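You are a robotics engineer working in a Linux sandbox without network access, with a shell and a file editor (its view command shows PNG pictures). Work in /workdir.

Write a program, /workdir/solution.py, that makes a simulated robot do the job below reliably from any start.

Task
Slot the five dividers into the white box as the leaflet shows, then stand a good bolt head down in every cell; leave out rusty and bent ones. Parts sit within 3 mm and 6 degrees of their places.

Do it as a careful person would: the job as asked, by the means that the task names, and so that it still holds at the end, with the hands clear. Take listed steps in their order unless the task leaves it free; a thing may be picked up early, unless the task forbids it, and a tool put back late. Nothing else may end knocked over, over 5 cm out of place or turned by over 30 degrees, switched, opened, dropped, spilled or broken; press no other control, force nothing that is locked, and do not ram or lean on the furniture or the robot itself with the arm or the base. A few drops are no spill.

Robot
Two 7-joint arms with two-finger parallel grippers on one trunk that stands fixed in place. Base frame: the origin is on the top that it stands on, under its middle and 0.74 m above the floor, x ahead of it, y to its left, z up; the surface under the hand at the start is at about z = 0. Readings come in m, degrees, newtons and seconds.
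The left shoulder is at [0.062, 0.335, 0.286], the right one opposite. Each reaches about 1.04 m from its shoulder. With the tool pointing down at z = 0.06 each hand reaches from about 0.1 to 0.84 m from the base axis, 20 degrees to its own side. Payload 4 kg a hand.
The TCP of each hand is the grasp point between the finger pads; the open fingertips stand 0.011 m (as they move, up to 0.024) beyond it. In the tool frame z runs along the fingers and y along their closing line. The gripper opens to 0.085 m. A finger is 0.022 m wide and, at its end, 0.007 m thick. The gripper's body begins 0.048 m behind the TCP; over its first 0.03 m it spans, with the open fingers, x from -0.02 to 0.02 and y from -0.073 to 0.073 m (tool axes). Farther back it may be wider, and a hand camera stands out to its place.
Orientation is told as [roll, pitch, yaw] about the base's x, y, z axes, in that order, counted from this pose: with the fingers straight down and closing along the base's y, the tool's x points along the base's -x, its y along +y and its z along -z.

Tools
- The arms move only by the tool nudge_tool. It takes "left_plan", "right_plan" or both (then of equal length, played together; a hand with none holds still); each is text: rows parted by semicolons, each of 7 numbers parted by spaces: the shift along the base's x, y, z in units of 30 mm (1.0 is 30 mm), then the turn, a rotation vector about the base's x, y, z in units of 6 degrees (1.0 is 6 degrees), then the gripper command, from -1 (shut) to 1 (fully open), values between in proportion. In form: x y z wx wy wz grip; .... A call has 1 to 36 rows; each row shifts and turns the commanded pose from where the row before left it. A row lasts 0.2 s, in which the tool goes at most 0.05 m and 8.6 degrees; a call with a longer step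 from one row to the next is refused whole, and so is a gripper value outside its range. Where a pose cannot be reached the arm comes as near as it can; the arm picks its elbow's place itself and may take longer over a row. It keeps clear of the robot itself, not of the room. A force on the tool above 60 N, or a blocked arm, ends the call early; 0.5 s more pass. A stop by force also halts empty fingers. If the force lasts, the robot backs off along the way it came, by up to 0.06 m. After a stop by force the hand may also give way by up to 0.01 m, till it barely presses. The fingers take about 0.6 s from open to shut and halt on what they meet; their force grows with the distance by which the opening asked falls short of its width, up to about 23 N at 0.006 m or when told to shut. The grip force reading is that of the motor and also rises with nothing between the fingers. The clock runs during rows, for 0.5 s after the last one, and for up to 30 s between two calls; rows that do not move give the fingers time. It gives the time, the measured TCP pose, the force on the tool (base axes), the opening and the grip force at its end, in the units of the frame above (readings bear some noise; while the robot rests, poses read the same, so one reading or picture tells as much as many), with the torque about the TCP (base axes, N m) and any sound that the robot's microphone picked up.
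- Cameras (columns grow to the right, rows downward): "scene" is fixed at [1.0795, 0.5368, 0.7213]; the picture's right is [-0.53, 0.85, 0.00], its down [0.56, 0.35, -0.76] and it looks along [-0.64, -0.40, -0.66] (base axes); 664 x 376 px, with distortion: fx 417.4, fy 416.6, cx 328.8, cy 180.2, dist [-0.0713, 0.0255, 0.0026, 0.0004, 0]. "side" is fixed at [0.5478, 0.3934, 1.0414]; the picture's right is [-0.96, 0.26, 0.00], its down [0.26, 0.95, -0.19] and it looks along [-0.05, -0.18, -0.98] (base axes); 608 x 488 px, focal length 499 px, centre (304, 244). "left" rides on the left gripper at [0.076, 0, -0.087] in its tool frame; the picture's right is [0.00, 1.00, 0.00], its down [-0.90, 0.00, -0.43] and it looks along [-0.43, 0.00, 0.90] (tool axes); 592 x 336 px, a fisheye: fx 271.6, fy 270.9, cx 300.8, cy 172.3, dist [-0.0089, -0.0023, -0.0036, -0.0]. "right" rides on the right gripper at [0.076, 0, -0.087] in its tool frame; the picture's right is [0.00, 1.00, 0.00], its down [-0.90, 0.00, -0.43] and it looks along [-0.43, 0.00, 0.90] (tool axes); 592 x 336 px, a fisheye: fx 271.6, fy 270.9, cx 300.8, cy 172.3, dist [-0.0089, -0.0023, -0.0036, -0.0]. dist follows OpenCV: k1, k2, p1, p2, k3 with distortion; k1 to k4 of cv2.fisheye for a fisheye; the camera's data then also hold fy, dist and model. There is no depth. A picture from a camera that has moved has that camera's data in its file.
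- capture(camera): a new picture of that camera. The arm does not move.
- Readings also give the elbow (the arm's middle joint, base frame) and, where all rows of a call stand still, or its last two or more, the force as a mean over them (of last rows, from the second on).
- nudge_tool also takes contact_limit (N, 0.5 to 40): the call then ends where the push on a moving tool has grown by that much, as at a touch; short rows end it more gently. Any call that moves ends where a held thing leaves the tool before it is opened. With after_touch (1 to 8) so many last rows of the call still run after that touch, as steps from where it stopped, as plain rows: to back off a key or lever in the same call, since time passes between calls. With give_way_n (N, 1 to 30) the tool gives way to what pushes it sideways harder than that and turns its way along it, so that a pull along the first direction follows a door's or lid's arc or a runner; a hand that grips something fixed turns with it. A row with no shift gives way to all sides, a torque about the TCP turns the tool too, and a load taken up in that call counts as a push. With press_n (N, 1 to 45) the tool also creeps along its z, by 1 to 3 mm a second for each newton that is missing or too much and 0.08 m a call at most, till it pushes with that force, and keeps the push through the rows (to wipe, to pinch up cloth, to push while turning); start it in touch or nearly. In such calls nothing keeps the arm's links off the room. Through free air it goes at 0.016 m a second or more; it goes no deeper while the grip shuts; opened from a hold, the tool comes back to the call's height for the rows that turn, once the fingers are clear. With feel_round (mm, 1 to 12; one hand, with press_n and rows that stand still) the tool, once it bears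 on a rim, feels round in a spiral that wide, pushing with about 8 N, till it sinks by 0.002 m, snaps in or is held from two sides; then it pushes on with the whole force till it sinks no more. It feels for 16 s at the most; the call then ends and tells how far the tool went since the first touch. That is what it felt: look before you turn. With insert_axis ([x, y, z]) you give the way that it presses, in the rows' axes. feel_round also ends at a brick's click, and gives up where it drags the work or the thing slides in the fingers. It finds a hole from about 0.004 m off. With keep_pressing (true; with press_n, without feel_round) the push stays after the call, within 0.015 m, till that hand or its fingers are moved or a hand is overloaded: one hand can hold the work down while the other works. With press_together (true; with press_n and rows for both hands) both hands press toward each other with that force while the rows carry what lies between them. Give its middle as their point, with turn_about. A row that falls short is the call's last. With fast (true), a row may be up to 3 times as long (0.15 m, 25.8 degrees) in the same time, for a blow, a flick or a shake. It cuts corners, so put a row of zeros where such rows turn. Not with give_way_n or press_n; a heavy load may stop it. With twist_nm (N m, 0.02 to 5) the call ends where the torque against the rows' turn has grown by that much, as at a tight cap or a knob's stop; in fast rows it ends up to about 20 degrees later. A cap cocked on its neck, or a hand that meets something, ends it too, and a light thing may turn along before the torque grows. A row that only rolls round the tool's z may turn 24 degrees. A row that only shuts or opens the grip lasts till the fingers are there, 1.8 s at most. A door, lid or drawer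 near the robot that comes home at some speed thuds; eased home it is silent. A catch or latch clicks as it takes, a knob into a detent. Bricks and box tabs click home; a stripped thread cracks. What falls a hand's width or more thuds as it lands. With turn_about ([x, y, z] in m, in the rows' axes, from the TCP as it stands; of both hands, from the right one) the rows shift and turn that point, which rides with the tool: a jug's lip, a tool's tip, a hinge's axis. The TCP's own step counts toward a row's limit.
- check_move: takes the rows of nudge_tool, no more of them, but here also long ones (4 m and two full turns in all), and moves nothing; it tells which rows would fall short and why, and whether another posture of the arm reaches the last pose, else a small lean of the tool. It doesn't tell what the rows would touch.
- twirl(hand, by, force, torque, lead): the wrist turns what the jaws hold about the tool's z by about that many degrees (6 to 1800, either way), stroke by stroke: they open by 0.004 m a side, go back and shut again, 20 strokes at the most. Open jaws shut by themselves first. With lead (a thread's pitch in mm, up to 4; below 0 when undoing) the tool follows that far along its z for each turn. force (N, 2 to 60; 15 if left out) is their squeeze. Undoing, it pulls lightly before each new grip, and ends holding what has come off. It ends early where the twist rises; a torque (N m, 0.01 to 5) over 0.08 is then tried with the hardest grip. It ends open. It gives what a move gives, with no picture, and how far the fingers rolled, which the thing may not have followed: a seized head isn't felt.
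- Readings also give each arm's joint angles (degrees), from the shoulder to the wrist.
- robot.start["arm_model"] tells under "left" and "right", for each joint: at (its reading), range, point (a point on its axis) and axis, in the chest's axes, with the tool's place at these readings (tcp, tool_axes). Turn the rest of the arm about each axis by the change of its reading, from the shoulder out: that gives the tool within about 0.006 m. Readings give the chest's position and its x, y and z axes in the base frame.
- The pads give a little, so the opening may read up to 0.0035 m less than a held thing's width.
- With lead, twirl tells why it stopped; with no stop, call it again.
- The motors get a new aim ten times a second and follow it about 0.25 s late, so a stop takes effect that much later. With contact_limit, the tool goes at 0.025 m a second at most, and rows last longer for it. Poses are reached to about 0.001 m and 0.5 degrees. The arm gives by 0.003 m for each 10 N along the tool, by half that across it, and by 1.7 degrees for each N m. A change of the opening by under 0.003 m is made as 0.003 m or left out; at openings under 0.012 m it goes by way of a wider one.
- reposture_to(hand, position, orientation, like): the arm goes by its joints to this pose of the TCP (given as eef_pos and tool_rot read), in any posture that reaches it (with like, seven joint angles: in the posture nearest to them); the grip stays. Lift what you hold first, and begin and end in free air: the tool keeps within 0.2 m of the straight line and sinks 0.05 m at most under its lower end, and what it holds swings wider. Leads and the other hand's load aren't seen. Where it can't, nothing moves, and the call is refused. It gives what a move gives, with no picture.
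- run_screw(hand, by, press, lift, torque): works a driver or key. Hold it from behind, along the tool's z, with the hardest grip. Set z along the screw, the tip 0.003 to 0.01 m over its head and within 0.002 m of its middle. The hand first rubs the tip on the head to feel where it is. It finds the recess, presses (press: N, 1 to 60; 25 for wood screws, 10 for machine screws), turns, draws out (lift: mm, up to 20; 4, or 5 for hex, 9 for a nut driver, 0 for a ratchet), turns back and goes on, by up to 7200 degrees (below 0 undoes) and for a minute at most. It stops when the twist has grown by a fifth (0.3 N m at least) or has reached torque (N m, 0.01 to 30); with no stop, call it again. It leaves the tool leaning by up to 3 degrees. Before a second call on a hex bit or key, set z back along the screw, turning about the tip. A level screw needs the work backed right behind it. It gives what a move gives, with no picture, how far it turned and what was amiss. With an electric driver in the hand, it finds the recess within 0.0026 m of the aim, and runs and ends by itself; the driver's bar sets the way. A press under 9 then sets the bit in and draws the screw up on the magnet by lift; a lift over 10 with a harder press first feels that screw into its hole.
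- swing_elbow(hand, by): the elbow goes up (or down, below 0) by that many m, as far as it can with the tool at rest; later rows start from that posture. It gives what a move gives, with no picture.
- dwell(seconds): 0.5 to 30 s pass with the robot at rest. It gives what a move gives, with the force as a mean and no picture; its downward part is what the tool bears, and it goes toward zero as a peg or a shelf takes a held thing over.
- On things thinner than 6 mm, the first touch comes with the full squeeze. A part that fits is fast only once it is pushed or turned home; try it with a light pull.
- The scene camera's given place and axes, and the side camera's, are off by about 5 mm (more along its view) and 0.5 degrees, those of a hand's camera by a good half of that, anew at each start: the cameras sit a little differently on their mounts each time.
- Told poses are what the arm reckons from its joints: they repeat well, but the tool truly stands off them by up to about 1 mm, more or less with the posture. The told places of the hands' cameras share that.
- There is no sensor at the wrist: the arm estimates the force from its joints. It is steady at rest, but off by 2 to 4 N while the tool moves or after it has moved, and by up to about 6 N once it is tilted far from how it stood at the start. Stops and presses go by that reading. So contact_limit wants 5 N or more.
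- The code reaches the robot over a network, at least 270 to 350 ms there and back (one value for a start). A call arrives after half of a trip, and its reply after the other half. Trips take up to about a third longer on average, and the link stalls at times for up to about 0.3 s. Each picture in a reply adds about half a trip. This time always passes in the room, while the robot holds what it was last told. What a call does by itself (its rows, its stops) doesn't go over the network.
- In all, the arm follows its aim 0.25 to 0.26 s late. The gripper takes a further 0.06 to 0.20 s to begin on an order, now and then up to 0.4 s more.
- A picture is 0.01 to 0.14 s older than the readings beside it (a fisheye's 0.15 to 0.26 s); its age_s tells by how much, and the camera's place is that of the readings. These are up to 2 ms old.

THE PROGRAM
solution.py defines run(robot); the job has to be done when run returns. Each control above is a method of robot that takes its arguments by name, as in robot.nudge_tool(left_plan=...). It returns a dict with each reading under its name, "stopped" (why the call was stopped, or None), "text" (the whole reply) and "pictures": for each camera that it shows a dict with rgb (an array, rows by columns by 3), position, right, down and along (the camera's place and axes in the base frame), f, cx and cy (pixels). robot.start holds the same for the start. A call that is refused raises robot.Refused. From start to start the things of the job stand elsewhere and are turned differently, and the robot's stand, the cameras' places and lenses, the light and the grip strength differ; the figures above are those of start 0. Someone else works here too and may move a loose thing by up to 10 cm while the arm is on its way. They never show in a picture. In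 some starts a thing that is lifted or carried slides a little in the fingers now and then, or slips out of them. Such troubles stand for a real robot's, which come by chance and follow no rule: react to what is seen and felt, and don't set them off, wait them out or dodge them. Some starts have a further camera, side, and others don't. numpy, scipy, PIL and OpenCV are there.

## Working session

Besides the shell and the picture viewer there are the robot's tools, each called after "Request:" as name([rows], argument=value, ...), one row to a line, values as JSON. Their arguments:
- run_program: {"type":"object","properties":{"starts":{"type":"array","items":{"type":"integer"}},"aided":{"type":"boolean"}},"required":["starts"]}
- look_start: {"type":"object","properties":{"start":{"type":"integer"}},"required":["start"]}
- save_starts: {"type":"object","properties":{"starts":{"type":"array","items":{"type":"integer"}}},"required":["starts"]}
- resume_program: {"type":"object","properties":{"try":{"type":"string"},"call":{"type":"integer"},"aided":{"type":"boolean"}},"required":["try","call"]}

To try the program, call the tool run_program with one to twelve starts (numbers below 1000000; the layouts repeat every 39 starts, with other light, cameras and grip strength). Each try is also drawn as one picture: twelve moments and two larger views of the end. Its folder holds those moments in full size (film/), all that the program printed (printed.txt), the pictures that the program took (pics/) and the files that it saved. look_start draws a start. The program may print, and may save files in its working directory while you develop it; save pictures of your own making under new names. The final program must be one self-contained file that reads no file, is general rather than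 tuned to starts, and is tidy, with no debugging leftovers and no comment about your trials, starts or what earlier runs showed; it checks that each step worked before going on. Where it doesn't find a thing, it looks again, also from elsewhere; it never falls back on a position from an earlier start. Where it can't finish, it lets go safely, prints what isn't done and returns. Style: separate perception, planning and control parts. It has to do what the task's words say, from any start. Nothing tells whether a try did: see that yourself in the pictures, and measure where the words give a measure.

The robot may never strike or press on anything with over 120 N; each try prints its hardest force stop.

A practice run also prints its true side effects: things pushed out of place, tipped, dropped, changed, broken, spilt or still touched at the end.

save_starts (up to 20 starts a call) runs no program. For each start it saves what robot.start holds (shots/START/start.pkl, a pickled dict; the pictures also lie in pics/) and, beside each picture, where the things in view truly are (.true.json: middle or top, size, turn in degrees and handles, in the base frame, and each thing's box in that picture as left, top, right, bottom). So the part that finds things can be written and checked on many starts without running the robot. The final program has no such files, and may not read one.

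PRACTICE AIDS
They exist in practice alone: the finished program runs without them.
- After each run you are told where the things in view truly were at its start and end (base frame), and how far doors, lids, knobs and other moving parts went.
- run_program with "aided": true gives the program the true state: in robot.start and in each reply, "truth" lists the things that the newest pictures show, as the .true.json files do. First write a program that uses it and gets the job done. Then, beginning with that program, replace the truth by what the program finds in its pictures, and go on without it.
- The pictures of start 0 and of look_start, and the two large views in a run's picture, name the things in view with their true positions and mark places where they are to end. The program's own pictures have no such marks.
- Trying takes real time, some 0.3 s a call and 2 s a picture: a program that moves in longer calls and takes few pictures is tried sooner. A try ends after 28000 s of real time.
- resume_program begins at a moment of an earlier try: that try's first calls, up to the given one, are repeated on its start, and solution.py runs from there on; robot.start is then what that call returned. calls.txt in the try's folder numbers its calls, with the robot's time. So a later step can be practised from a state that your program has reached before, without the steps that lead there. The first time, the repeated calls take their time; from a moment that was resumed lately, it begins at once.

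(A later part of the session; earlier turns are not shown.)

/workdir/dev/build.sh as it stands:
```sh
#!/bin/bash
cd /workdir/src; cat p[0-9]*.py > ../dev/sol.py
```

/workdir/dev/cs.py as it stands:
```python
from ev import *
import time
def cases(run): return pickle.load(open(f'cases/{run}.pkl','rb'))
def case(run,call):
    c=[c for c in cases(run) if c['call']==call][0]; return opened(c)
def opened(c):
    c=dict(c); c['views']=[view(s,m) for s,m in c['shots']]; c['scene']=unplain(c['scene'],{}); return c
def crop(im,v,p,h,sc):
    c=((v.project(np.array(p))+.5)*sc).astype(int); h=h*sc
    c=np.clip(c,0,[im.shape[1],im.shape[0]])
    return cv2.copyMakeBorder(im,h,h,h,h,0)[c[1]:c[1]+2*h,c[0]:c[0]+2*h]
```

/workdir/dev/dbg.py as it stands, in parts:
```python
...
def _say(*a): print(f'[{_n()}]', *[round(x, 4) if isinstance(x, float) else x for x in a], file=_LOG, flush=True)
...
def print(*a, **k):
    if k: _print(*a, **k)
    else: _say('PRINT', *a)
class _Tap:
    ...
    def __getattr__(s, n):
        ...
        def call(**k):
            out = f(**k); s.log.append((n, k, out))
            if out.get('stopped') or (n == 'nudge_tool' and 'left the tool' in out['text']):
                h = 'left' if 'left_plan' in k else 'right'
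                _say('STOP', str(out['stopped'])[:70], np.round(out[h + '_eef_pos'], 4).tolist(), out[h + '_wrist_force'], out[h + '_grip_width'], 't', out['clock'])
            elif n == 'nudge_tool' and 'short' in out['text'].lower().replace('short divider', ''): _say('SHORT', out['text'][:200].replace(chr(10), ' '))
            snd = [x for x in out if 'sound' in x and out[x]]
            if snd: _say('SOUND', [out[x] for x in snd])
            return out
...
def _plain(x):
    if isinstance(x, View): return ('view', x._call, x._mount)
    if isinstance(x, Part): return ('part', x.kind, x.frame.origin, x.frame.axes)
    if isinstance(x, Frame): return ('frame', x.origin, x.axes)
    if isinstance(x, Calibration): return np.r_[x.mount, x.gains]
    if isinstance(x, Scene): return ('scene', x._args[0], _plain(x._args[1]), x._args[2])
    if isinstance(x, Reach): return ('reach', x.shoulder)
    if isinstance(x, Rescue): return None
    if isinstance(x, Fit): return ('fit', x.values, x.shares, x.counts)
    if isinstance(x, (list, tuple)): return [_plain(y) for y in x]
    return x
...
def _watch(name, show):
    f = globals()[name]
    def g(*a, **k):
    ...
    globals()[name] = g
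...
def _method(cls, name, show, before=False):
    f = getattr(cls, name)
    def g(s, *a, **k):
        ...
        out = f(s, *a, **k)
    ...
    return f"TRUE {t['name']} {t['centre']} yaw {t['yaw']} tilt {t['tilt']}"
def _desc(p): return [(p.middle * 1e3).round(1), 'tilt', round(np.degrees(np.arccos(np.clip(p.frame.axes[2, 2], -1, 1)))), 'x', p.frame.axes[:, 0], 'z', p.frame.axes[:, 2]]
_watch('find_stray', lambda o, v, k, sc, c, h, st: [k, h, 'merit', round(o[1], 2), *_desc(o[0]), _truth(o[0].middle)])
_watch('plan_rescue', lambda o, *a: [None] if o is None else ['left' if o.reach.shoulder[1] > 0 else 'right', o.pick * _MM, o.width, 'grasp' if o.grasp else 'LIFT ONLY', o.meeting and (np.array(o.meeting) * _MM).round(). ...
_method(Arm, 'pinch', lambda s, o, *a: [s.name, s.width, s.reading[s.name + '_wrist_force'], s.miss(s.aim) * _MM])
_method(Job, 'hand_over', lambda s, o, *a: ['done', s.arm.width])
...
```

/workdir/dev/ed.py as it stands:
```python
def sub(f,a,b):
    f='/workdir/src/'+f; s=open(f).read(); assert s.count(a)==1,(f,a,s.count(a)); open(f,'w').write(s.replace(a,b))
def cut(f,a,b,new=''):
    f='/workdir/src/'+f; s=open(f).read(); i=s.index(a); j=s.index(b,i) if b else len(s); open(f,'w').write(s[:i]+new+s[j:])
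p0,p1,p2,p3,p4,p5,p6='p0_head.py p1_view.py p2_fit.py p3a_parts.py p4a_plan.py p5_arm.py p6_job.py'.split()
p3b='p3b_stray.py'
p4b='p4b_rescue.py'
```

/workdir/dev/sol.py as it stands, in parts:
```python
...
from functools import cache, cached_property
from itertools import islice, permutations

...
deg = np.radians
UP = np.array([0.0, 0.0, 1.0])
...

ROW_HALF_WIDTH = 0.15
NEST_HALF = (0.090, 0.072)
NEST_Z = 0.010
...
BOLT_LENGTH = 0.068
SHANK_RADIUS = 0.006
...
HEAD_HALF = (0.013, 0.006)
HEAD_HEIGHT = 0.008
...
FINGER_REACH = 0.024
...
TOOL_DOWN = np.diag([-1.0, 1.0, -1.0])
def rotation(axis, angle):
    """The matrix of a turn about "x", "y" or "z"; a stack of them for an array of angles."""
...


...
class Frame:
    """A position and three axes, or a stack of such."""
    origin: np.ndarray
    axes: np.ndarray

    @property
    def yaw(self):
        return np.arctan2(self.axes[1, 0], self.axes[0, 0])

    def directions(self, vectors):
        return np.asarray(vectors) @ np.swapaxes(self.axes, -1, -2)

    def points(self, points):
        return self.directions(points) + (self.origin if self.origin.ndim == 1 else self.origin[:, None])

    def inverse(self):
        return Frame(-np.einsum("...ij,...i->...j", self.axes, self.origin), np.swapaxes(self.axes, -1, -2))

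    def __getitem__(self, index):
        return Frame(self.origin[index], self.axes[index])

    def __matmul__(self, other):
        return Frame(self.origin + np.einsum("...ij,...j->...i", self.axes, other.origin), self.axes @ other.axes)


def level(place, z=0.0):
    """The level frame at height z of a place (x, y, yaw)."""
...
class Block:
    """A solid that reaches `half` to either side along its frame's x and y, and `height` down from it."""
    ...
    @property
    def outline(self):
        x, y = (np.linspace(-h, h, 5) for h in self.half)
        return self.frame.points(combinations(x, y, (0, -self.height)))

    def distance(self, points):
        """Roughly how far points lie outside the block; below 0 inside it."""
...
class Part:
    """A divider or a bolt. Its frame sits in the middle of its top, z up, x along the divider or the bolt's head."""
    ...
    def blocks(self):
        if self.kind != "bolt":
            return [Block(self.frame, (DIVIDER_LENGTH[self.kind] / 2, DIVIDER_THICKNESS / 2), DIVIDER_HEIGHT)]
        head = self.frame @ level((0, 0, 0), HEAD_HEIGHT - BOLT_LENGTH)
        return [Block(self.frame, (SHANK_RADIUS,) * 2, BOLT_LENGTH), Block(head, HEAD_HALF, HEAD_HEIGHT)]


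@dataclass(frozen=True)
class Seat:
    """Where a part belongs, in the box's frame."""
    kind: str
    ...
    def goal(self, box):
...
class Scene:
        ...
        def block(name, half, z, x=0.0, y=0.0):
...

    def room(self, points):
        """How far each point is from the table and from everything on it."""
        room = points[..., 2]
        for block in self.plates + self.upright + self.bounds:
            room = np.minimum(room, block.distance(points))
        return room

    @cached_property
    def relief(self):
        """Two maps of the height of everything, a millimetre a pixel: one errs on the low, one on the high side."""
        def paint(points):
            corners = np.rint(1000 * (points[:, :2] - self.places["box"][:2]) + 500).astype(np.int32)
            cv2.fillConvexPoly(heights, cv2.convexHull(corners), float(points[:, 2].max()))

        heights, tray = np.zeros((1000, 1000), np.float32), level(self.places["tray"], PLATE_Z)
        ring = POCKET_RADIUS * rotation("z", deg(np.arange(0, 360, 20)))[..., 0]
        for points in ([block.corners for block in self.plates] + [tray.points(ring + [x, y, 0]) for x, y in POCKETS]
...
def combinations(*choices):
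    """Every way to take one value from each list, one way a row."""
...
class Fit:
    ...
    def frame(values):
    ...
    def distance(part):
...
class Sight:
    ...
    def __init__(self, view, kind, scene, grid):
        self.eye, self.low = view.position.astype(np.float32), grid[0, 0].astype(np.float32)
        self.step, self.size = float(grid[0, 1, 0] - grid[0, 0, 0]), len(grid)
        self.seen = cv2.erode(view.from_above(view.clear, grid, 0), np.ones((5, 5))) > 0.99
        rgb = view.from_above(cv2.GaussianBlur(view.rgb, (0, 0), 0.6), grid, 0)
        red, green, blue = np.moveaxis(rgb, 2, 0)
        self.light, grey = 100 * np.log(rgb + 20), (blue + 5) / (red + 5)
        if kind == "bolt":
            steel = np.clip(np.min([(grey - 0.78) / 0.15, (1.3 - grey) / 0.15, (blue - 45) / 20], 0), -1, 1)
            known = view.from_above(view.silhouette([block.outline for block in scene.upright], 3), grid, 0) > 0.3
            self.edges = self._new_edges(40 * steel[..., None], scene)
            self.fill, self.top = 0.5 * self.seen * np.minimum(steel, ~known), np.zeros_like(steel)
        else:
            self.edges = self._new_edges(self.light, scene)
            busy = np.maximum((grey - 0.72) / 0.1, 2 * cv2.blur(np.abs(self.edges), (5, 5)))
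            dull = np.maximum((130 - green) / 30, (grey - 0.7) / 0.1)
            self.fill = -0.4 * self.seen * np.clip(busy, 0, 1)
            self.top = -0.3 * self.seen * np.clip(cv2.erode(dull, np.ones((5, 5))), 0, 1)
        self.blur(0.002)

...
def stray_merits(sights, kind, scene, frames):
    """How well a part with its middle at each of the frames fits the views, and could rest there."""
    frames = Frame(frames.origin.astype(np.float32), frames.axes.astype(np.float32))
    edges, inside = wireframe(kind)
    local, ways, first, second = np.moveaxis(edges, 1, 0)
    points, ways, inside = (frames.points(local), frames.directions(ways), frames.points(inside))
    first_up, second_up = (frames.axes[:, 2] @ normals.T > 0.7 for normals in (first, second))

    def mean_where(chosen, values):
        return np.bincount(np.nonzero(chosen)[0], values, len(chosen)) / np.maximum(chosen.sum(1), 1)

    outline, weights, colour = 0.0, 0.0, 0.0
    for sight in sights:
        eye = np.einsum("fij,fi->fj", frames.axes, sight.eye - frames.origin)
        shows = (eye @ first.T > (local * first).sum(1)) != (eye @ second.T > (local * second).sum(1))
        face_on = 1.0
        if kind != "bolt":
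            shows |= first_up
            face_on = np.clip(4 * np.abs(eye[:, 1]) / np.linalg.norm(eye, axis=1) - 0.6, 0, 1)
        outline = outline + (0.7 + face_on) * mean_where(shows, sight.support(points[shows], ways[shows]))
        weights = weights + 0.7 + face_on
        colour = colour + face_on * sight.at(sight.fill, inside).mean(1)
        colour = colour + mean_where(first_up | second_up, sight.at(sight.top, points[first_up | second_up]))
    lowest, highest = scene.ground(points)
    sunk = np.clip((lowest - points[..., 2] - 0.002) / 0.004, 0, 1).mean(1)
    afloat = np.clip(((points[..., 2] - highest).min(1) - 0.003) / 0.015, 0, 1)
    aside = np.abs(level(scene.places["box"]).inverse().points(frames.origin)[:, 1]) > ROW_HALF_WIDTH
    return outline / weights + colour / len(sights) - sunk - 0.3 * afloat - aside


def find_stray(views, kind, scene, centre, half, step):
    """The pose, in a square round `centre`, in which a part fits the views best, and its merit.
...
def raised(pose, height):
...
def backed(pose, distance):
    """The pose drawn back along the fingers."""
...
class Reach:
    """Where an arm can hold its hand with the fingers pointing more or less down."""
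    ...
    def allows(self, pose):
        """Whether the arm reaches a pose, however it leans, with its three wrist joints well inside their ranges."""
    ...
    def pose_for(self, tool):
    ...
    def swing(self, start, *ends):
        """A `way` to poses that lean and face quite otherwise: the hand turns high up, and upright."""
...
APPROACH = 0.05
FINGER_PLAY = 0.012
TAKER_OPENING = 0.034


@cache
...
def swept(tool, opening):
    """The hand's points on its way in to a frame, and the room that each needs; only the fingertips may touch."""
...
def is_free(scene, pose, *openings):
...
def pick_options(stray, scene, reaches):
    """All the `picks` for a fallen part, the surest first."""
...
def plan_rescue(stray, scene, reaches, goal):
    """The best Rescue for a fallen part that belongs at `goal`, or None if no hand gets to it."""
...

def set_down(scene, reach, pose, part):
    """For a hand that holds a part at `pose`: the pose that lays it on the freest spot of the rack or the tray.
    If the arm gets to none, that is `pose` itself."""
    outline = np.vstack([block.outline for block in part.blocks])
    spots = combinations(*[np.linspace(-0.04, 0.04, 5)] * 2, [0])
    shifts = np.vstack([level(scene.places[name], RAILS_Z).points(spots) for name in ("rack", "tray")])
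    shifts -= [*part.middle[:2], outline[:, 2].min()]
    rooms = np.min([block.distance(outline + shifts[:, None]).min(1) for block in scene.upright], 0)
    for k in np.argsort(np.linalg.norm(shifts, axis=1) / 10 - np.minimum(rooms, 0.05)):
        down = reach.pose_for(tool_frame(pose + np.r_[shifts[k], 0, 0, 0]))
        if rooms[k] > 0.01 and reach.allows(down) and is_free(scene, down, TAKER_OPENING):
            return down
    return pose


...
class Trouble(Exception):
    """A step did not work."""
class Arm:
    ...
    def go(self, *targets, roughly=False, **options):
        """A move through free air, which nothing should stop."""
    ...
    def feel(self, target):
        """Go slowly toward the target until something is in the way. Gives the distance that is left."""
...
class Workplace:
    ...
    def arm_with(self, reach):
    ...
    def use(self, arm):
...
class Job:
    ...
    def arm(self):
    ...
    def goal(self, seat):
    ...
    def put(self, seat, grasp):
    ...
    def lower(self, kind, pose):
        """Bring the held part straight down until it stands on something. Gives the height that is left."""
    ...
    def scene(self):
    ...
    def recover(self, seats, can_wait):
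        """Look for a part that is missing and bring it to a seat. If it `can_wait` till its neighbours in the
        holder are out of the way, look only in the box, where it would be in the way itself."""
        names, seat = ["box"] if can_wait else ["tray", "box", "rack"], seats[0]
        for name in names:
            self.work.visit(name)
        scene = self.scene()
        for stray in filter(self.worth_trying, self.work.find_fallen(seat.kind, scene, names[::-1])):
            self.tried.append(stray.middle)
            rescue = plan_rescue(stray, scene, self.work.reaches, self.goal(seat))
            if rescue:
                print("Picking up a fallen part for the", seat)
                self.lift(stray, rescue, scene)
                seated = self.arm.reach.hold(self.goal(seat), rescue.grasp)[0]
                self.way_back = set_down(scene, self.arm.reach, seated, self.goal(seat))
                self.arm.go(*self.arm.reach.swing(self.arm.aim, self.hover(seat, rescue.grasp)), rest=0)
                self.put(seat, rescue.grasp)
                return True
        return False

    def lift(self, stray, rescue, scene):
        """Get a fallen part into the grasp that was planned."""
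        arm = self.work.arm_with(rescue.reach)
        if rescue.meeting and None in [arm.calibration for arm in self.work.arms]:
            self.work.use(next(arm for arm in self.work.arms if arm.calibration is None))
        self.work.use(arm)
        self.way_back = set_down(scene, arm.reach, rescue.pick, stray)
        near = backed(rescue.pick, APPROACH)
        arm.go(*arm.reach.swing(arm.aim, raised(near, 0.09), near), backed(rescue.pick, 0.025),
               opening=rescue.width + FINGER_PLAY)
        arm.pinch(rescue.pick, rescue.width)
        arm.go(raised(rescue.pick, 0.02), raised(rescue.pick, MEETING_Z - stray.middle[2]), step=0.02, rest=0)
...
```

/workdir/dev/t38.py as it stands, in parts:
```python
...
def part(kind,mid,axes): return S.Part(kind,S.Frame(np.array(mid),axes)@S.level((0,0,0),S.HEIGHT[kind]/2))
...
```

View /workdir/view/a.png

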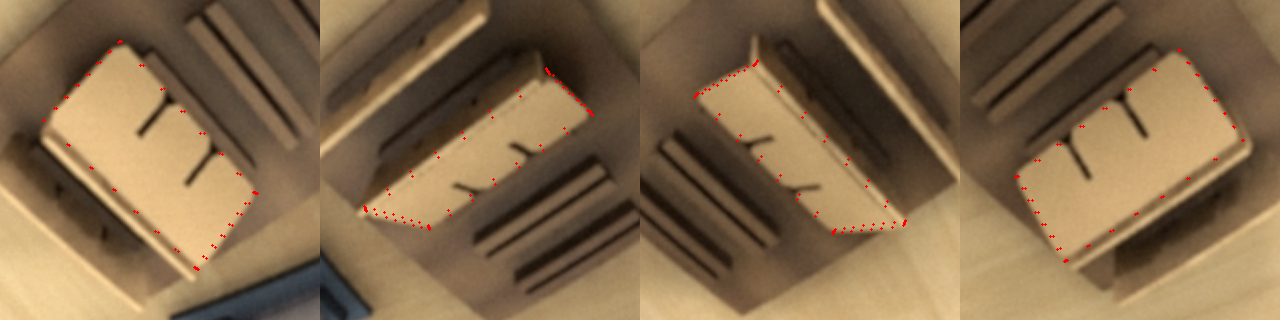

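```bash
cd /workdir/dev; python3 - <<'E'
from ed import *
sub(p0,'''        return [Block(self.frame, (SHANK_RADIUS,) * 2, BOLT_LENGTH), Block(head, HEAD_HALF, HEAD_HEIGHT)]
''','''        return [Block(self.frame, (SHANK_RADIUS,) * 2, BOLT_LENGTH), Block(head, HEAD_HALF, HEAD_HEIGHT)]

    @property
    def outline(self):
        return np.vstack([block.outline for block in self.blocks])
''')
sub(p0,"return self.frame.points(combinations(x, y, (0, -self.height)))","return self.frame.points(combinations(x, y, np.linspace(0, -self.height, 5)))")
sub(p3b,"[block.outline for block in scene.upright]","[block.corners for block in scene.upright]")
sub(p0,'''    @property
    def outline(self):
        x, y = (np.linspace(-h, h, 5) for h in self.half)
        return self.frame.points(combinations(x, y, np.linspace(0, -self.height, 5)))
''','''    @property
    def points(self):
        """Points all through the block, a centimetre apart or closer."""
        spans = [(-h, h) for h in self.half] + [(-self.height, 0)]
        return self.frame.points(combinations(*[np.linspace(a, b, 2 + int((b - a) / 0.01)) for a, b in spans]))
''')
sub(p0,'''    def outline(self):
        return np.vstack([block.outline for block in self.blocks])''','''    def points(self):
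        return np.vstack([block.points for block in self.blocks])''')
sub(p4b,'''    outline = np.vstack([block.outline for block in part.blocks])
''','')
sub(p4b,"outline[:, 2].min()]","part.points[:, 2].min()]")
sub(p4b,"block.distance(outline + shifts[:, None])","block.distance(part.points + shifts[:, None])")
sub(p4b,"TAKER_OPENING = 0.034\n","TAKER_OPENING = 0.034\nSHOVE = 0.032\n")
sub(p4b,"def set_down(",'''def shoves(stray, scene, reaches, yaw):
    """(reach, start, end) for each way in which shut fingers can push a part along in the direction `yaw`."""
    way, side, _ = rotation("z", yaw).T
    offsets = stray.points - stray.middle
    rear = stray.points[np.argsort(offsets @ way + np.abs(offsets @ side) / 2)[:10]]
    for pitch, turn, depth in combinations(deg([0, 20, -20]), deg([0, 180, 90, 270]), (0.006, 0.002)):
        axes = rotation("z", yaw + turn) @ rotation("y", pitch) @ TOOL_DOWN
        for point, reach in product(rear, reaches):
            tool = Frame(point - depth * UP - 0.018 * way - FINGER_REACH * axes[:, 2], axes)
            poses = reach.pose_for(tool) + np.outer(np.linspace(0, SHOVE + 0.007, 4), [*way, 0, 0, 0])
            if (min(block.distance(swept(tool, 0.0)[0]).min() for block in stray.blocks) > 0.002
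                    and all(reach.allows(pose) and is_free(scene, raised(pose, -0.002), 0.0) for pose in poses)):
                yield reach, poses[0], poses[-1]


def plan_shove(stray, scene, reaches):
    """One of the `shoves` that bring a fallen part to where a hand gets to it, or at least elsewhere; or None."""
    x, y, _ = stray.frame.axes[:, 2 if stray.kind == "bolt" else 0]
    fallback = None
    for yaw in np.arctan2(y, x) + deg([0, 180, 90, 270, 45, 135, 225, 315]):
        moved = Part(stray.kind, Frame(stray.top + SHOVE * rotation("z", yaw)[:, 0], stray.frame.axes))
        if (scene.aside(moved.middle) < max(scene.aside(stray.middle), 0.1)
                and scene.room(moved.points).min() > min(scene.room(stray.points).min(), 0) - 0.002):
            shove = next(shoves(stray, scene, reaches, yaw), None)
            if shove and any(pick_options(moved, scene, reaches)):
                return shove
            fallback = fallback or shove
    return fallback


def set_down(''')
sub(p0,"from itertools import islice, permutations","from itertools import islice, permutations, product")
sub(p0,'''    @cached_property
''','''    def aside(self, points):
        """How far each point is from the middle line of the row."""
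        return np.abs(level(self.places["box"]).inverse().points(points)[..., 1])

    @cached_property
''')
sub(p3b,'''    aside = np.abs(level(scene.places["box"]).inverse().points(frames.origin)[:, 1]) > ROW_HALF_WIDTH
    return outline / weights + colour / len(sights) - sunk - 0.3 * afloat - aside
''','''    return outline / weights + colour / len(sights) - sunk - 0.3 * afloat - (scene.aside(frames.origin) > 0.15)
''')
sub(p0,"ROW_HALF_WIDTH = 0.15\n","")
sub(p6,'''                self.put(seat, rescue.grasp)
                return True
        return False
''','''                self.put(seat, rescue.grasp)
                return True
            shove = plan_shove(stray, scene, self.work.reaches)
            if shove:
                self.shove(*shove)
                raise Trouble("no hand got to a fallen part, so it was pushed along")
        return False

    def shove(self, reach, start, end):
        self.work.use(self.work.arm_with(reach))
        self.arm.go(*reach.swing(self.arm.aim, raised(backed(start, APPROACH), 0.05), backed(start, APPROACH)),
                    backed(start, 0.02), opening=0.0)
        if self.arm.feel(start) < 0.003:
            self.arm.feel(end)
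''')
E
./build.sh; cat > t51.py <<'E'
from cs import *
import glob
MM=np.array([1e3,1e3,1e3,57.3,57.3,57.3])
reaches=[S.Reach(np.array([0.062,s*0.335,0.286])) for s in (1,-1)]
def plan(p,sc,tag):
    seat=[s for s in S.DIVIDER_SEATS+S.BOLT_SEATS if s.kind==p.kind][0]; t=time.time()
    r=S.plan_rescue(p,sc,reaches,seat.goal(sc.places['box'])); t1=time.time()-t
    if r:
        d=S.set_down(sc,r.reach,r.pick,p)
        print(tag,p.kind,(p.middle*1e3).round(),'%.1fs'%t1,'L' if r.reach is reaches[0] else 'R',(r.pick*MM).round(),r.width,'direct' if r.grasp and not r.meeting else 'handover' if r.meeting else 'LIFT','down',(d[:3]*1e3).round(),flush=True)
    else:
        s=S.plan_shove(p,sc,reaches); print(tag,p.kind,(p.middle*1e3).round(),'NO PLAN %.1fs'%t1,'shove',s and [(s[1]*MM).round(),(s[2][:3]*1e3).round()],'%.1fs'%(time.time()-t-t1),flush=True)
if __name__=='__main__':
  for run,call in [(22,90),(22,187),(23,115),(25,88),(26,41),(27,111),(27,177),(29,120),(29,191),(24,763),(24,502),(28,412),(28,445)]:
    c=case(f'011_start{run}',call); p,m=S.find_stray(c['views'],c['kind'],c['scene'],c['centre'],c['half'],0.001)
    plan(p,c['scene'],f'{run}/{call}')
E
python3 t51.py
```

```text
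22/90 short [ 531. -105.   48.] 0.1s L [ 530. -105.   81.    1.   -0.  -73.] 0.003 direct down [ 421. -126.   83.]
22/187 short [564. -95.  10.] NO PLAN 0.8s shove [array([ 580., -162.,   31.,    0.,    0., -253.]), array([ 569., -125.,   31.])] 0.8s
23/115 short [699. 179.  49.] 0.0s L [ 698.  179.   82.    0.    1. -184.] 0.003 direct down [706. 178.  83.]
25/88 short [ 533. -186.   38.] NO PLAN 0.4s shove [array([ 550., -253.,   59.,    0.,    0., -258.]), array([ 542., -214.,   59.])] 0.1s
26/41 long [665. 156.  42.] 0.0s L [ 660.  155.   75.   -1.    9. -171.] 0.003 direct down [705. 129.  92.]
27/111 short [668. 233.  11.] 0.6s L [ 671.  232.   30.   -2.   -8. -192.] 0.048 handover down [671. 232.  30.]
27/177 short [658. 211.  22.] 0.0s L [ 659.  210.   55.   -1.    0. -115.] 0.003 direct down [659. 210.  55.]
29/120 short [744. 143.  27.] 0.2s L [ 711.  147.   46.   -0.    0. -186.] 0.048 handover down [713. 134.  46.]
29/191 short [526. 171.  64.] 0.2s L [ 526.  170.   80.    1.   -2. -290.] 0.048 handover down [526. 170.  80.]
24/763 bolt [388. 171.   8.] 0.6s L [ 393.  166.   27.    8.  -14. -245.] 0.012 handover down [525. 194.  55.]
24/502 bolt [487. 363.  19.] 0.2s L [486. 362.  37.   3.  -6. -92.] 0.012 handover down [558. 240.  63.]
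28/412 bolt [263. 272.  31.] 0.1s R [ 273.  261.   47.    1.   -1. -231.] 0.012 handover down [271. 236.  56.]
28/445 bolt [269. 253.  31.] 0.1s R [270. 250.  47.   2.   5. -54.] 0.012 handover down [263. 244.  58.]
```

```bash
cd /workdir/dev; python3 - <<'E'
s=open('dbg.py').read()
s=s.replace("_method(Arm, 'pinch'","_watch('plan_shove', lambda o, *a: [o and (np.array(o[1:]) * _MM).round().tolist()])\n_method(Arm, 'pinch'")
s=s.replace("    if isinstance(x, (list, tuple)): return","    if isinstance(x, (list, tuple)): return")
s=s.replace("_say('SHORT', out['text'][:200].replace(chr(10), ' '))","j = out['text'].lower().replace('short divider', '             ').find('short'); _say('SHORT', out['text'][max(j - 70, 0):j + 40].replace(chr(10), ' '))")
s=s.replace("def _desc(p): return [(p.middle * 1e3).round(1), 'tilt', round(np.degrees(np.arccos(np.clip(p.frame.axes[2, 2], -1, 1)))), 'x', p.frame.axes[:, 0], 'z', p.frame.axes[:, 2]]","def _desc(p): return [(p.middle * 1e3).round(), 'tilt', round(np.degrees(np.arccos(np.clip(p.frame.axes[2, 2], -1, 1))))]")
open('dbg.py','w').write(s)
E
cat > lg.sh <<'E'
#!/bin/bash
# lg.sh run [width]
grep "PRINT\|STOP\|find_stray.* 0.08 \|plan_rescue\|plan_shove\|SHORT\|SOUND\|Error" /workdir/runs/$1/log.txt | grep -v "Not done\|STOP.*held thing\|STOP.*changed by as\|Picking up" | sed 's/; the commanded pose is now the measured one//; s/ from the box.s middle//; s/  */ /g; s/PRINT //; s/bright long //; s/\.0,/,/g; s/ divider//g' | cut -c1-${2:-150}
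E
cat sol.py dbg.py inj.py > ../solution.py; cd ..; python3 -c "import solution"; rm -f log.txt
```

```text
(no output)
```

Request:
run_program(starts=[22,23,25,26,27,28,29,24], aided=true)

```text
start 22: the program ran to its end; ended at 513 s after 284 calls; force stops 0; side effects: none; picture: runs/012_start22/film.png
truly, at the start (base frame, m): short divider middle [0.535, -0.119, 0.036], turned 104.0 degrees; short divider middle [0.5, -0.128, 0.036], turned 104.0 degrees; short divider middle [0.465, -0.136, 0.036], turned 104.0 degrees; long divider middle [0.43, -0.145, 0.036], turned 104.0 degrees; long divider middle [0.395, -0.153, 0.036], turned 104.0 degrees; bright long bolt middle [0.52, 0.228, 0.046], turned 79.0 degrees; bright long bolt middle [0.52, 0.32, 0.046], turned 72.0 degrees; bright long bolt middle [0.52, 0.366, 0.046], turned 80.0 degrees; bright long bolt middle [0.52, 0.412, 0.046], turned 102.0 degrees; bright long bolt middle [0.47, 0.228, 0.046], turned 77.0 degrees; bright long bolt middle [0.47, 0.274, 0.046], turned 100.0 degrees; bright long bolt middle [0.47, 0.32, 0.046], turned 79.0 degrees; bright long bolt middle [0.47, 0.412, 0.046], turned 91.0 degrees; bright long bolt middle [0.42, 0.228, 0.046], turned 109.0 degrees; bright long bolt middle [0.42, 0.274, 0.046], turned 65.0 degrees; bright long bolt middle [0.42, 0.366, 0.046], turned 71.0 degrees
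truly, at the end (base frame, m): short divider middle [0.469, 0.109, 0.038], turned 180.0 degrees; short divider middle [0.469, 0.043, 0.038], turned 180.0 degrees; short divider middle [0.47, 0.076, 0.038], turned 180.0 degrees; long divider middle [0.453, 0.076, 0.038], turned 90.0 degrees; long divider middle [0.486, 0.076, 0.038], turned 90.0 degrees; bright long bolt middle [0.47, 0.059, 0.048], turned 90.0 degrees; bright long bolt middle [0.501, 0.06, 0.048], turned 90.0 degrees; bright long bolt middle [0.502, 0.092, 0.048], turned 90.0 degrees; bright long bolt middle [0.501, 0.125, 0.048], turned 90.0 degrees; bright long bolt middle [0.435, 0.06, 0.048], turned 90.0 degrees; bright long bolt middle [0.436, 0.092, 0.048], turned 89.0 degrees; bright long bolt middle [0.503, 0.026, 0.048], turned 90.0 degrees; bright long bolt middle [0.469, 0.125, 0.048], turned 90.0 degrees; bright long bolt middle [0.437, 0.027, 0.048], turned 90.0 degrees; bright long bolt middle [0.47, 0.027, 0.048], turned 91.0 degrees; bright long bolt middle [0.468, 0.092, 0.048], turned 90.0 degrees

start 23: the program ran to its end; ended at 561 s after 305 calls; force stops 0; side effects: none; picture: runs/012_start23/film.png
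truly, at the start (base frame, m): short divider middle [0.719, 0.251, 0.036], turned -174.0 degrees; short divider middle [0.723, 0.216, 0.036], turned -174.0 degrees; short divider middle [0.727, 0.18, 0.036], turned -174.0 degrees; long divider middle [0.731, 0.144, 0.036], turned -174.0 degrees; long divider middle [0.735, 0.108, 0.036], turned -174.0 degrees; bright long bolt middle [0.372, 0.22, 0.046], turned 169.0 degrees; bright long bolt middle [0.28, 0.22, 0.046], turned 162.0 degrees; bright long bolt middle [0.234, 0.22, 0.046], turned 170.0 degrees; bright long bolt middle [0.188, 0.22, 0.046], turned -168.0 degrees; bright long bolt middle [0.372, 0.17, 0.046], turned 167.0 degrees; bright long bolt middle [0.326, 0.17, 0.046], turned -170.0 degrees; bright long bolt middle [0.28, 0.17, 0.046], turned 169.0 degrees; bright long bolt middle [0.188, 0.17, 0.046], turned -179.0 degrees; bright long bolt middle [0.372, 0.12, 0.046], turned -161.0 degrees; bright long bolt middle [0.326, 0.12, 0.046], turned 155.0 degrees; bright long bolt middle [0.234, 0.12, 0.046], turned 161.0 degrees
truly, at the end (base frame, m): short divider middle [0.558, 0.171, 0.038], turned 90.0 degrees; short divider middle [0.525, 0.171, 0.038], turned 90.0 degrees; short divider middle [0.492, 0.17, 0.038], turned 90.0 degrees; long divider middle [0.525, 0.187, 0.038], turned -180.0 degrees; long divider middle [0.525, 0.154, 0.038], turned -180.0 degrees; bright long bolt middle [0.574, 0.204, 0.048], turned 180.0 degrees; bright long bolt middle [0.574, 0.17, 0.048], turned -180.0 degrees; bright long bolt middle [0.475, 0.17, 0.048], turned -180.0 degrees; bright long bolt middle [0.509, 0.137, 0.048], turned -180.0 degrees; bright long bolt middle [0.508, 0.204, 0.048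], turned -180.0 degrees; bright long bolt middle [0.542, 0.17, 0.048], turned 179.0 degrees; bright long bolt middle [0.475, 0.204, 0.048], turned -179.0 degrees; bright long bolt middle [0.476, 0.137, 0.048], turned -179.0 degrees; bright long bolt middle [0.509, 0.17, 0.048], turned -180.0 degrees; bright long bolt middle [0.542, 0.138, 0.048], turned -180.0 degrees; bright long bolt middle [0.574, 0.137, 0.048], turned 180.0 degrees

start 25: the program ran to its end; ended at 616 s after 324 calls; force stops 0; side effects: none; picture: runs/012_start25/film.png
truly, at the start (base frame, m): short divider middle [0.585, -0.174, 0.036], turned 102.0 degrees; short divider middle [0.55, -0.181, 0.036], turned 102.0 degrees; short divider middle [0.515, -0.188, 0.036], turned 102.0 degrees; long divider middle [0.48, -0.196, 0.036], turned 102.0 degrees; long divider middle [0.444, -0.203, 0.036], turned 102.0 degrees; bright long bolt middle [0.57, 0.178, 0.046], turned 79.0 degrees; bright long bolt middle [0.57, 0.27, 0.046], turned 72.0 degrees; bright long bolt middle [0.57, 0.316, 0.046], turned 80.0 degrees; bright long bolt middle [0.57, 0.362, 0.046], turned 102.0 degrees; bright long bolt middle [0.52, 0.178, 0.046], turned 77.0 degrees; bright long bolt middle [0.52, 0.224, 0.046], turned 100.0 degrees; bright long bolt middle [0.52, 0.27, 0.046], turned 79.0 degrees; bright long bolt middle [0.52, 0.362, 0.046], turned 91.0 degrees; bright long bolt middle [0.47, 0.178, 0.046], turned 109.0 degrees; bright long bolt middle [0.47, 0.224, 0.046], turned 65.0 degrees; bright long bolt middle [0.47, 0.316, 0.046], turned 71.0 degrees
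truly, at the end (base frame, m): short divider middle [0.521, -0.007, 0.038], turned 0.0 degrees; short divider middle [0.521, 0.025, 0.038], turned 0.0 degrees; short divider middle [0.52, 0.058, 0.038], turned 180.0 degrees; long divider middle [0.504, 0.025, 0.038], turned 90.0 degrees; long divider middle [0.537, 0.025, 0.038], turned 90.0 degrees; bright long bolt middle [0.486, 0.041, 0.048], turned 89.0 degrees; bright long bolt middle [0.52, 0.041, 0.048], turned 90.0 degrees; bright long bolt middle [0.52, 0.075, 0.048], turned 90.0 degrees; bright long bolt middle [0.552, 0.075, 0.048], turned 89.0 degrees; bright long bolt middle [0.487, 0.008, 0.048], turned 90.0 degrees; bright long bolt middle [0.52, 0.008, 0.048], turned 90.0 degrees; bright long bolt middle [0.553, -0.024, 0.048], turned 90.0 degrees; bright long bolt middle [0.553, 0.042, 0.048], turned 90.0 degrees; bright long bolt middle [0.488, -0.025, 0.048], turned 90.0 degrees; bright long bolt middle [0.521, -0.025, 0.048], turned 90.0 degrees; bright long bolt middle [0.487, 0.074, 0.048], turned 89.0 degrees

start 26: the program ran to its end; ended at 362 s after 173 calls; force stops 0; side effects: none; picture: runs/012_start26/film.png
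truly, at the start (base frame, m): short divider middle [0.721, 0.249, 0.036], turned -166.0 degrees; short divider middle [0.729, 0.214, 0.036], turned -166.0 degrees; short divider middle [0.738, 0.179, 0.036], turned -166.0 degrees; long divider middle [0.747, 0.144, 0.036], turned -166.0 degrees; long divider middle [0.756, 0.11, 0.036], turned -166.0 degrees; bright long bolt middle [0.372, 0.22, 0.046], turned 169.0 degrees; bright long bolt middle [0.28, 0.22, 0.046], turned 162.0 degrees; bright long bolt middle [0.234, 0.22, 0.046], turned 170.0 degrees; bright long bolt middle [0.188, 0.22, 0.046], turned -168.0 degrees; bright long bolt middle [0.372, 0.17, 0.046], turned 167.0 degrees; bright long bolt middle [0.326, 0.17, 0.046], turned -170.0 degrees; bright long bolt middle [0.28, 0.17, 0.046], turned 169.0 degrees; bright long bolt middle [0.188, 0.17, 0.046], turned -179.0 degrees; bright long bolt middle [0.372, 0.12, 0.046], turned -161.0 degrees; bright long bolt middle [0.326, 0.12, 0.046], turned 155.0 degrees; bright long bolt middle [0.234, 0.12, 0.046], turned 161.0 degrees
truly, at the end (base frame, m): short divider middle [0.558, 0.17, 0.038], turned 90.0 degrees; short divider middle [0.525, 0.171, 0.038], turned 90.0 degrees; short divider middle [0.492, 0.17, 0.038], turned 90.0 degrees; long divider middle [0.525, 0.187, 0.038], turned 180.0 degrees; long divider middle [0.525, 0.154, 0.038], turned 180.0 degrees; bright long bolt middle [0.56, 0.206, 0.069], turned 149.0 degrees; bright long bolt middle [0.28, 0.22, 0.046], turned 162.0 degrees; bright long bolt middle [0.234, 0.22, 0.046], turned 170.0 degrees; bright long bolt middle [0.188, 0.22, 0.046], turned -168.0 degrees; bright long bolt middle [0.372, 0.17, 0.046], turned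 167.0 degrees; bright long bolt middle [0.326, 0.17, 0.046], turned -170.0 degrees; bright long bolt middle [0.28, 0.17, 0.046], turned 169.0 degrees; bright long bolt middle [0.188, 0.17, 0.046], turned -179.0 degrees; bright long bolt middle [0.372, 0.12, 0.046], turned -161.0 degrees; bright long bolt middle [0.326, 0.12, 0.046], turned 155.0 degrees; bright long bolt middle [0.234, 0.12, 0.046], turned 161.0 degrees

start 27: the program ran to its end; ended at 829 s after 395 calls; force stops 0; side effects: none; picture: runs/012_start27/film.png
truly, at the start (base frame, m): short divider middle [0.763, 0.247, 0.036], turned 174.0 degrees; short divider middle [0.759, 0.211, 0.036], turned 174.0 degrees; short divider middle [0.756, 0.175, 0.036], turned 174.0 degrees; long divider middle [0.752, 0.139, 0.036], turned 174.0 degrees; long divider middle [0.749, 0.103, 0.036], turned 174.0 degrees; bright long bolt middle [0.37, 0.216, 0.046], turned 169.0 degrees; bright long bolt middle [0.278, 0.215, 0.046], turned 163.0 degrees; bright long bolt middle [0.232, 0.214, 0.046], turned 170.0 degrees; bright long bolt middle [0.186, 0.214, 0.046], turned -167.0 degrees; bright long bolt middle [0.371, 0.166, 0.046], turned 168.0 degrees; bright long bolt middle [0.325, 0.165, 0.046], turned -170.0 degrees; bright long bolt middle [0.279, 0.165, 0.046], turned 170.0 degrees; bright long bolt middle [0.187, 0.164, 0.046], turned -178.0 degrees; bright long bolt middle [0.371, 0.116, 0.046], turned -161.0 degrees; bright long bolt middle [0.325, 0.115, 0.046], turned 156.0 degrees; bright long bolt middle [0.233, 0.114, 0.046], turned 161.0 degrees
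truly, at the end (base frame, m): short divider middle [0.558, 0.17, 0.038], turned 91.0 degrees; short divider middle [0.525, 0.17, 0.038], turned 91.0 degrees; short divider middle [0.492, 0.17, 0.038], turned 91.0 degrees; long divider middle [0.525, 0.187, 0.038], turned -180.0 degrees; long divider middle [0.525, 0.153, 0.038], turned 0.0 degrees; bright long bolt middle [0.575, 0.203, 0.048], turned -179.0 degrees; bright long bolt middle [0.575, 0.171, 0.048], turned -180.0 degrees; bright long bolt middle [0.476, 0.169, 0.048], turned -179.0 degrees; bright long bolt middle [0.509, 0.136, 0.048], turned -180.0 degrees; bright long bolt middle [0.508, 0.203, 0.048], turned -180.0 degrees; bright long bolt middle [0.542, 0.17, 0.048], turned -179.0 degrees; bright long bolt middle [0.476, 0.203, 0.048], turned -180.0 degrees; bright long bolt middle [0.476, 0.136, 0.048], turned -179.0 degrees; bright long bolt middle [0.509, 0.17, 0.048], turned -180.0 degrees; bright long bolt middle [0.542, 0.137, 0.048], turned -180.0 degrees; bright long bolt middle [0.575, 0.138, 0.048], turned -180.0 degrees

start 28: the program ran to its end; ended at 637 s after 347 calls; force stops 0; side effects: none; picture: runs/012_start28/film.png
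truly, at the start (base frame, m): short divider middle [0.627, -0.085, 0.036], turned 128.0 degrees; short divider middle [0.599, -0.107, 0.036], turned 128.0 degrees; short divider middle [0.571, -0.129, 0.036], turned 128.0 degrees; long divider middle [0.542, -0.151, 0.036], turned 128.0 degrees; long divider middle [0.514, -0.174, 0.036], turned 128.0 degrees; bright long bolt middle [0.348, 0.175, 0.046], turned 124.0 degrees; bright long bolt middle [0.283, 0.24, 0.046], turned 117.0 degrees; bright long bolt middle [0.25, 0.273, 0.046], turned 125.0 degrees; bright long bolt middle [0.218, 0.305, 0.046], turned 147.0 degrees; bright long bolt middle [0.313, 0.14, 0.046], turned 122.0 degrees; bright long bolt middle [0.28, 0.173, 0.046], turned 145.0 degrees; bright long bolt middle [0.247, 0.205, 0.046], turned 124.0 degrees; bright long bolt middle [0.182, 0.27, 0.046], turned 136.0 degrees; bright long bolt middle [0.277, 0.105, 0.046], turned 154.0 degrees; bright long bolt middle [0.245, 0.137, 0.046], turned 110.0 degrees; bright long bolt middle [0.18, 0.202, 0.046], turned 116.0 degrees
truly, at the end (base frame, m): short divider middle [0.444, 0.009, 0.038], turned -135.0 degrees; short divider middle [0.421, 0.032, 0.038], turned -135.0 degrees; short divider middle [0.397, 0.055, 0.038], turned -135.0 degrees; long divider middle [0.433, 0.044, 0.038], turned 135.0 degrees; long divider middle [0.409, 0.021, 0.038], turned 135.0 degrees; bright long bolt middle [0.432, 0.067, 0.048], turned 135.0 degrees; bright long bolt middle [0.455, 0.044, 0.048], turned 135.0 degrees; bright long bolt middle [0.386, 0.066, 0.048], turned 135.0 degrees; bright long bolt middle [0.432, -0.027, 0.048], turned 135.0 degrees; bright long bolt middle [0.409, 0.044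, 0.048], turned 135.0 degrees; bright long bolt middle [0.409, -0.003, 0.048], turned 135.0 degrees; bright long bolt middle [0.41, 0.09, 0.048], turned 135.0 degrees; bright long bolt middle [0.456, -0.003, 0.048], turned 135.0 degrees; bright long bolt middle [0.387, 0.02, 0.048], turned 135.0 degrees; bright long bolt middle [0.433, 0.021, 0.048], turned 135.0 degrees; bright long bolt middle [0.363, 0.044, 0.048], turned 135.0 degrees

start 29: the program ran to its end; ended at 550 s after 290 calls; force stops 0; side effects: none; picture: runs/012_start29/film.png
truly, at the start (base frame, m): short divider middle [0.747, 0.244, 0.036], turned 179.0 degrees; short divider middle [0.746, 0.208, 0.036], turned 179.0 degrees; short divider middle [0.746, 0.172, 0.036], turned 179.0 degrees; long divider middle [0.745, 0.136, 0.036], turned 179.0 degrees; long divider middle [0.745, 0.1, 0.036], turned 179.0 degrees; bright long bolt middle [0.372, 0.22, 0.046], turned 169.0 degrees; bright long bolt middle [0.28, 0.22, 0.046], turned 162.0 degrees; bright long bolt middle [0.234, 0.22, 0.046], turned 170.0 degrees; bright long bolt middle [0.188, 0.22, 0.046], turned -168.0 degrees; bright long bolt middle [0.372, 0.17, 0.046], turned 167.0 degrees; bright long bolt middle [0.326, 0.17, 0.046], turned -170.0 degrees; bright long bolt middle [0.28, 0.17, 0.046], turned 169.0 degrees; bright long bolt middle [0.188, 0.17, 0.046], turned -179.0 degrees; bright long bolt middle [0.372, 0.12, 0.046], turned -161.0 degrees; bright long bolt middle [0.326, 0.12, 0.046], turned 155.0 degrees; bright long bolt middle [0.234, 0.12, 0.046], turned 161.0 degrees
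truly, at the end (base frame, m): short divider middle [0.559, 0.17, 0.038], turned 90.0 degrees; short divider middle [0.526, 0.17, 0.038], turned 90.0 degrees; short divider middle [0.493, 0.17, 0.038], turned 90.0 degrees; long divider middle [0.526, 0.187, 0.038], turned 180.0 degrees; long divider middle [0.526, 0.154, 0.038], turned 180.0 degrees; bright long bolt middle [0.575, 0.203, 0.048], turned 179.0 degrees; bright long bolt middle [0.575, 0.171, 0.048], turned 180.0 degrees; bright long bolt middle [0.476, 0.17, 0.048], turned 180.0 degrees; bright long bolt middle [0.51, 0.136, 0.048], turned -180.0 degrees; bright long bolt middle [0.509, 0.203, 0.048], turned -180.0 degrees; bright long bolt middle [0.543, 0.171, 0.048], turned 180.0 degrees; bright long bolt middle [0.476, 0.204, 0.048], turned 180.0 degrees; bright long bolt middle [0.476, 0.136, 0.048], turned 180.0 degrees; bright long bolt middle [0.51, 0.171, 0.048], turned 180.0 degrees; bright long bolt middle [0.542, 0.138, 0.048], turned 180.0 degrees; bright long bolt middle [0.576, 0.138, 0.048], turned 180.0 degrees

start 24: the program ran to its end; ended at 1350 s after 586 calls; force stops 0; side effects: none; picture: runs/012_start24/film.png
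truly, at the start (base frame, m): short divider middle [0.57, -0.239, 0.036], turned 82.0 degrees; short divider middle [0.534, -0.234, 0.036], turned 82.0 degrees; short divider middle [0.499, -0.228, 0.036], turned 82.0 degrees; long divider middle [0.463, -0.223, 0.036], turned 82.0 degrees; long divider middle [0.428, -0.218, 0.036], turned 82.0 degrees; bright long bolt middle [0.57, 0.128, 0.046], turned 79.0 degrees; bright long bolt middle [0.57, 0.22, 0.046], turned 72.0 degrees; bright long bolt middle [0.57, 0.266, 0.046], turned 80.0 degrees; bright long bolt middle [0.57, 0.312, 0.046], turned 102.0 degrees; bright long bolt middle [0.52, 0.128, 0.046], turned 77.0 degrees; bright long bolt middle [0.52, 0.174, 0.046], turned 100.0 degrees; bright long bolt middle [0.52, 0.22, 0.046], turned 79.0 degrees; bright long bolt middle [0.52, 0.312, 0.046], turned 91.0 degrees; bright long bolt middle [0.47, 0.128, 0.046], turned 109.0 degrees; bright long bolt middle [0.47, 0.174, 0.046], turned 65.0 degrees; bright long bolt middle [0.47, 0.266, 0.046], turned 71.0 degrees
truly, at the end (base frame, m): short divider middle [0.519, -0.026, 0.038], turned 179.0 degrees; short divider middle [0.519, 0.008, 0.038], turned 0.0 degrees; short divider middle [0.519, -0.058, 0.038], turned 0.0 degrees; long divider middle [0.536, -0.026, 0.038], turned 90.0 degrees; long divider middle [0.503, -0.026, 0.038], turned 90.0 degrees; bright long bolt middle [0.519, -0.042, 0.048], turned 90.0 degrees; bright long bolt middle [0.52, -0.009, 0.048], turned 90.0 degrees; bright long bolt middle [0.52, 0.024, 0.048], turned 90.0 degrees; bright long bolt middle [0.552, 0.024, 0.048], turned 90.0 degrees; bright long bolt middle [0.486, -0.074, 0.048], turned 89.0 degrees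; bright long bolt middle [0.486, -0.01, 0.048], turned -90.0 degrees; bright long bolt middle [0.486, 0.023, 0.048], turned 90.0 degrees; bright long bolt middle [0.552, -0.009, 0.048], turned 91.0 degrees; bright long bolt middle [0.519, -0.074, 0.048], turned -89.0 degrees; bright long bolt middle [0.487, -0.042, 0.048], turned 89.0 degrees; bright long bolt middle [0.553, -0.075, 0.048], turned 89.0 degrees
```

```bash
cd /workdir/dev; for s in 22 23 25 26 27 28 29 24; do echo "== $s"; ./lg.sh 012_start$s 140 | grep -v "injected"; done
```

```text
== 22
[284] All fives and twelve bolts are in place.
== 23
[175] The bolt at (+50, -33) mm sits badly; setting it again.
[305] All fives and twelve bolts are in place.
== 25
[175] The bolt at (-16, -33) mm caught on its way in.
[187] The bolt at (-16, -33) mm sits badly; setting it again.
[324] All fives and twelve bolts are in place.
== 26
[105] Trouble: stopped in row 8 (left hand): the held thing left the tool
[109] The bolt at (+50, +33) mm sits badly; setting it again.
[112] Trouble: the fingers met something on their way to the part
[118] The bolt at (+50, +33) mm sits badly; setting it again.
[121] Trouble: the fingers met something on their way to the part
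[127] The bolt at (+50, +33) mm sits badly; setting it again.
[131] Trouble: the fingers met something on their way to the part
[137] The bolt at (+50, +33) mm sits badly; setting it again.
[140] Trouble: the fingers met something on their way to the part
[146] The bolt at (+50, +33) mm sits badly; setting it again.
[151] Trouble: the fingers met something on their way to the part
[157] The bolt at (+50, +33) mm sits badly; setting it again.
[161] Trouble: the fingers met something on their way to the part
[167] The bolt at (+50, +33) mm sits badly; setting it again.
[171] Trouble: the fingers met something on their way to the part
[171] Giving up: the fingers met something on their way to the part
== 27
[40] Trouble: stopped in row 9 (left hand): the held thing left the tool
[95] find_stray long 0.08 merit 0.4 [530. 155. 61.] tilt 24 TRUE long [0.529, 0.154, 0.062] yaw -179.0 tilt 24
[95] plan_rescue left [ 515.96 154.56 91.51 -0.13 -24.24 -358.11] 0.003 grasp None
[120] Trouble: stopped in row 4 (left hand): the held thing left the tool
[162] Trouble: stopped in row 4 (left hand): the held thing left the tool
[175] Trouble: stopped in row 4 (left hand): the held thing left the tool
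[354] SHORT s far as the arm can: row 6 (row 6: the arm would meet the other arm; short by 0.009 m and 0.0 degrees) right 
[395] All fives and twelve bolts are in place.
== 28
[95] Trouble: stopped in row 5 (right hand): the held thing left the tool
[237] Trouble: stopped in row 4 (right hand): the held thing left the tool
[259] The bolt at (-16, +0) mm sits badly; setting it again.
[301] The bolt at (+16, +33) mm sits badly; setting it again.
[347] All fives and twelve bolts are in place.
== 29
[290] All fives and twelve bolts are in place.
== 24
[60] Trouble: stopped in row 5 (right hand): the held thing left the tool
[126] find_stray short 0.08 merit 0.63 [ 552. -235. 38.] tilt 54 TRUE short [0.552, -0.236, 0.039] yaw 82.0 tilt 52
[126] plan_rescue None
[126] plan_shove [[539, -303, 60, 0, 0, -278.0], [545, -264, 60, 0, 0, -278.0]]
[130] Trouble: no hand got to a fallen part, so it was pushed along
[188] find_stray short 0.08 merit 0.6 [ 557. -203. 39.] tilt 52 TRUE short [0.557, -0.204, 0.039] yaw 82.0 tilt 52
[188] plan_rescue right [ 568.3 -176.59 48.61 -39.58 15.54 -111.04] 0.048 grasp [[528, -233, 168, -43, -6, -187.0], [470, -209, 205, -42, 13
[300] The bolt at (+50, +0) mm sits badly; setting it again.
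[379] Trouble: stopped in row 4 (left hand): the held thing left the tool
[408] Trouble: stopped in row 6 (left hand): the held thing left the tool
[434] find_stray bolt 0.08 merit 1.05 [427. 126. 21.] tilt 119 TRUE bolt [0.425, 0.127, 0.02] yaw 102.0 tilt 118
[434] plan_rescue left [ 428.29 130.34 38.46 11.67 -0.55 -166.39] 0.012 grasp [[522, 235, 179, -0, -53, -90.0], [522, 182, 190, -0, -53, -27
[541] find_stray bolt 0.08 merit 0.98 [505. 148. 31.] tilt 91 TRUE bolt [0.504, 0.148, 0.03] yaw 153.0 tilt 90
[541] plan_rescue left [ 506.24 148.92 47.51 2.44 -0.79 -295.86] 0.012 grasp [[516, 231, 180, -5, 44, -252.0], [532, 191, 200, 44, -7, 32.0]
[568] The bolt at (+16, +33) mm sits badly; setting it again.
[586] All fives and twelve bolts are in place.
```

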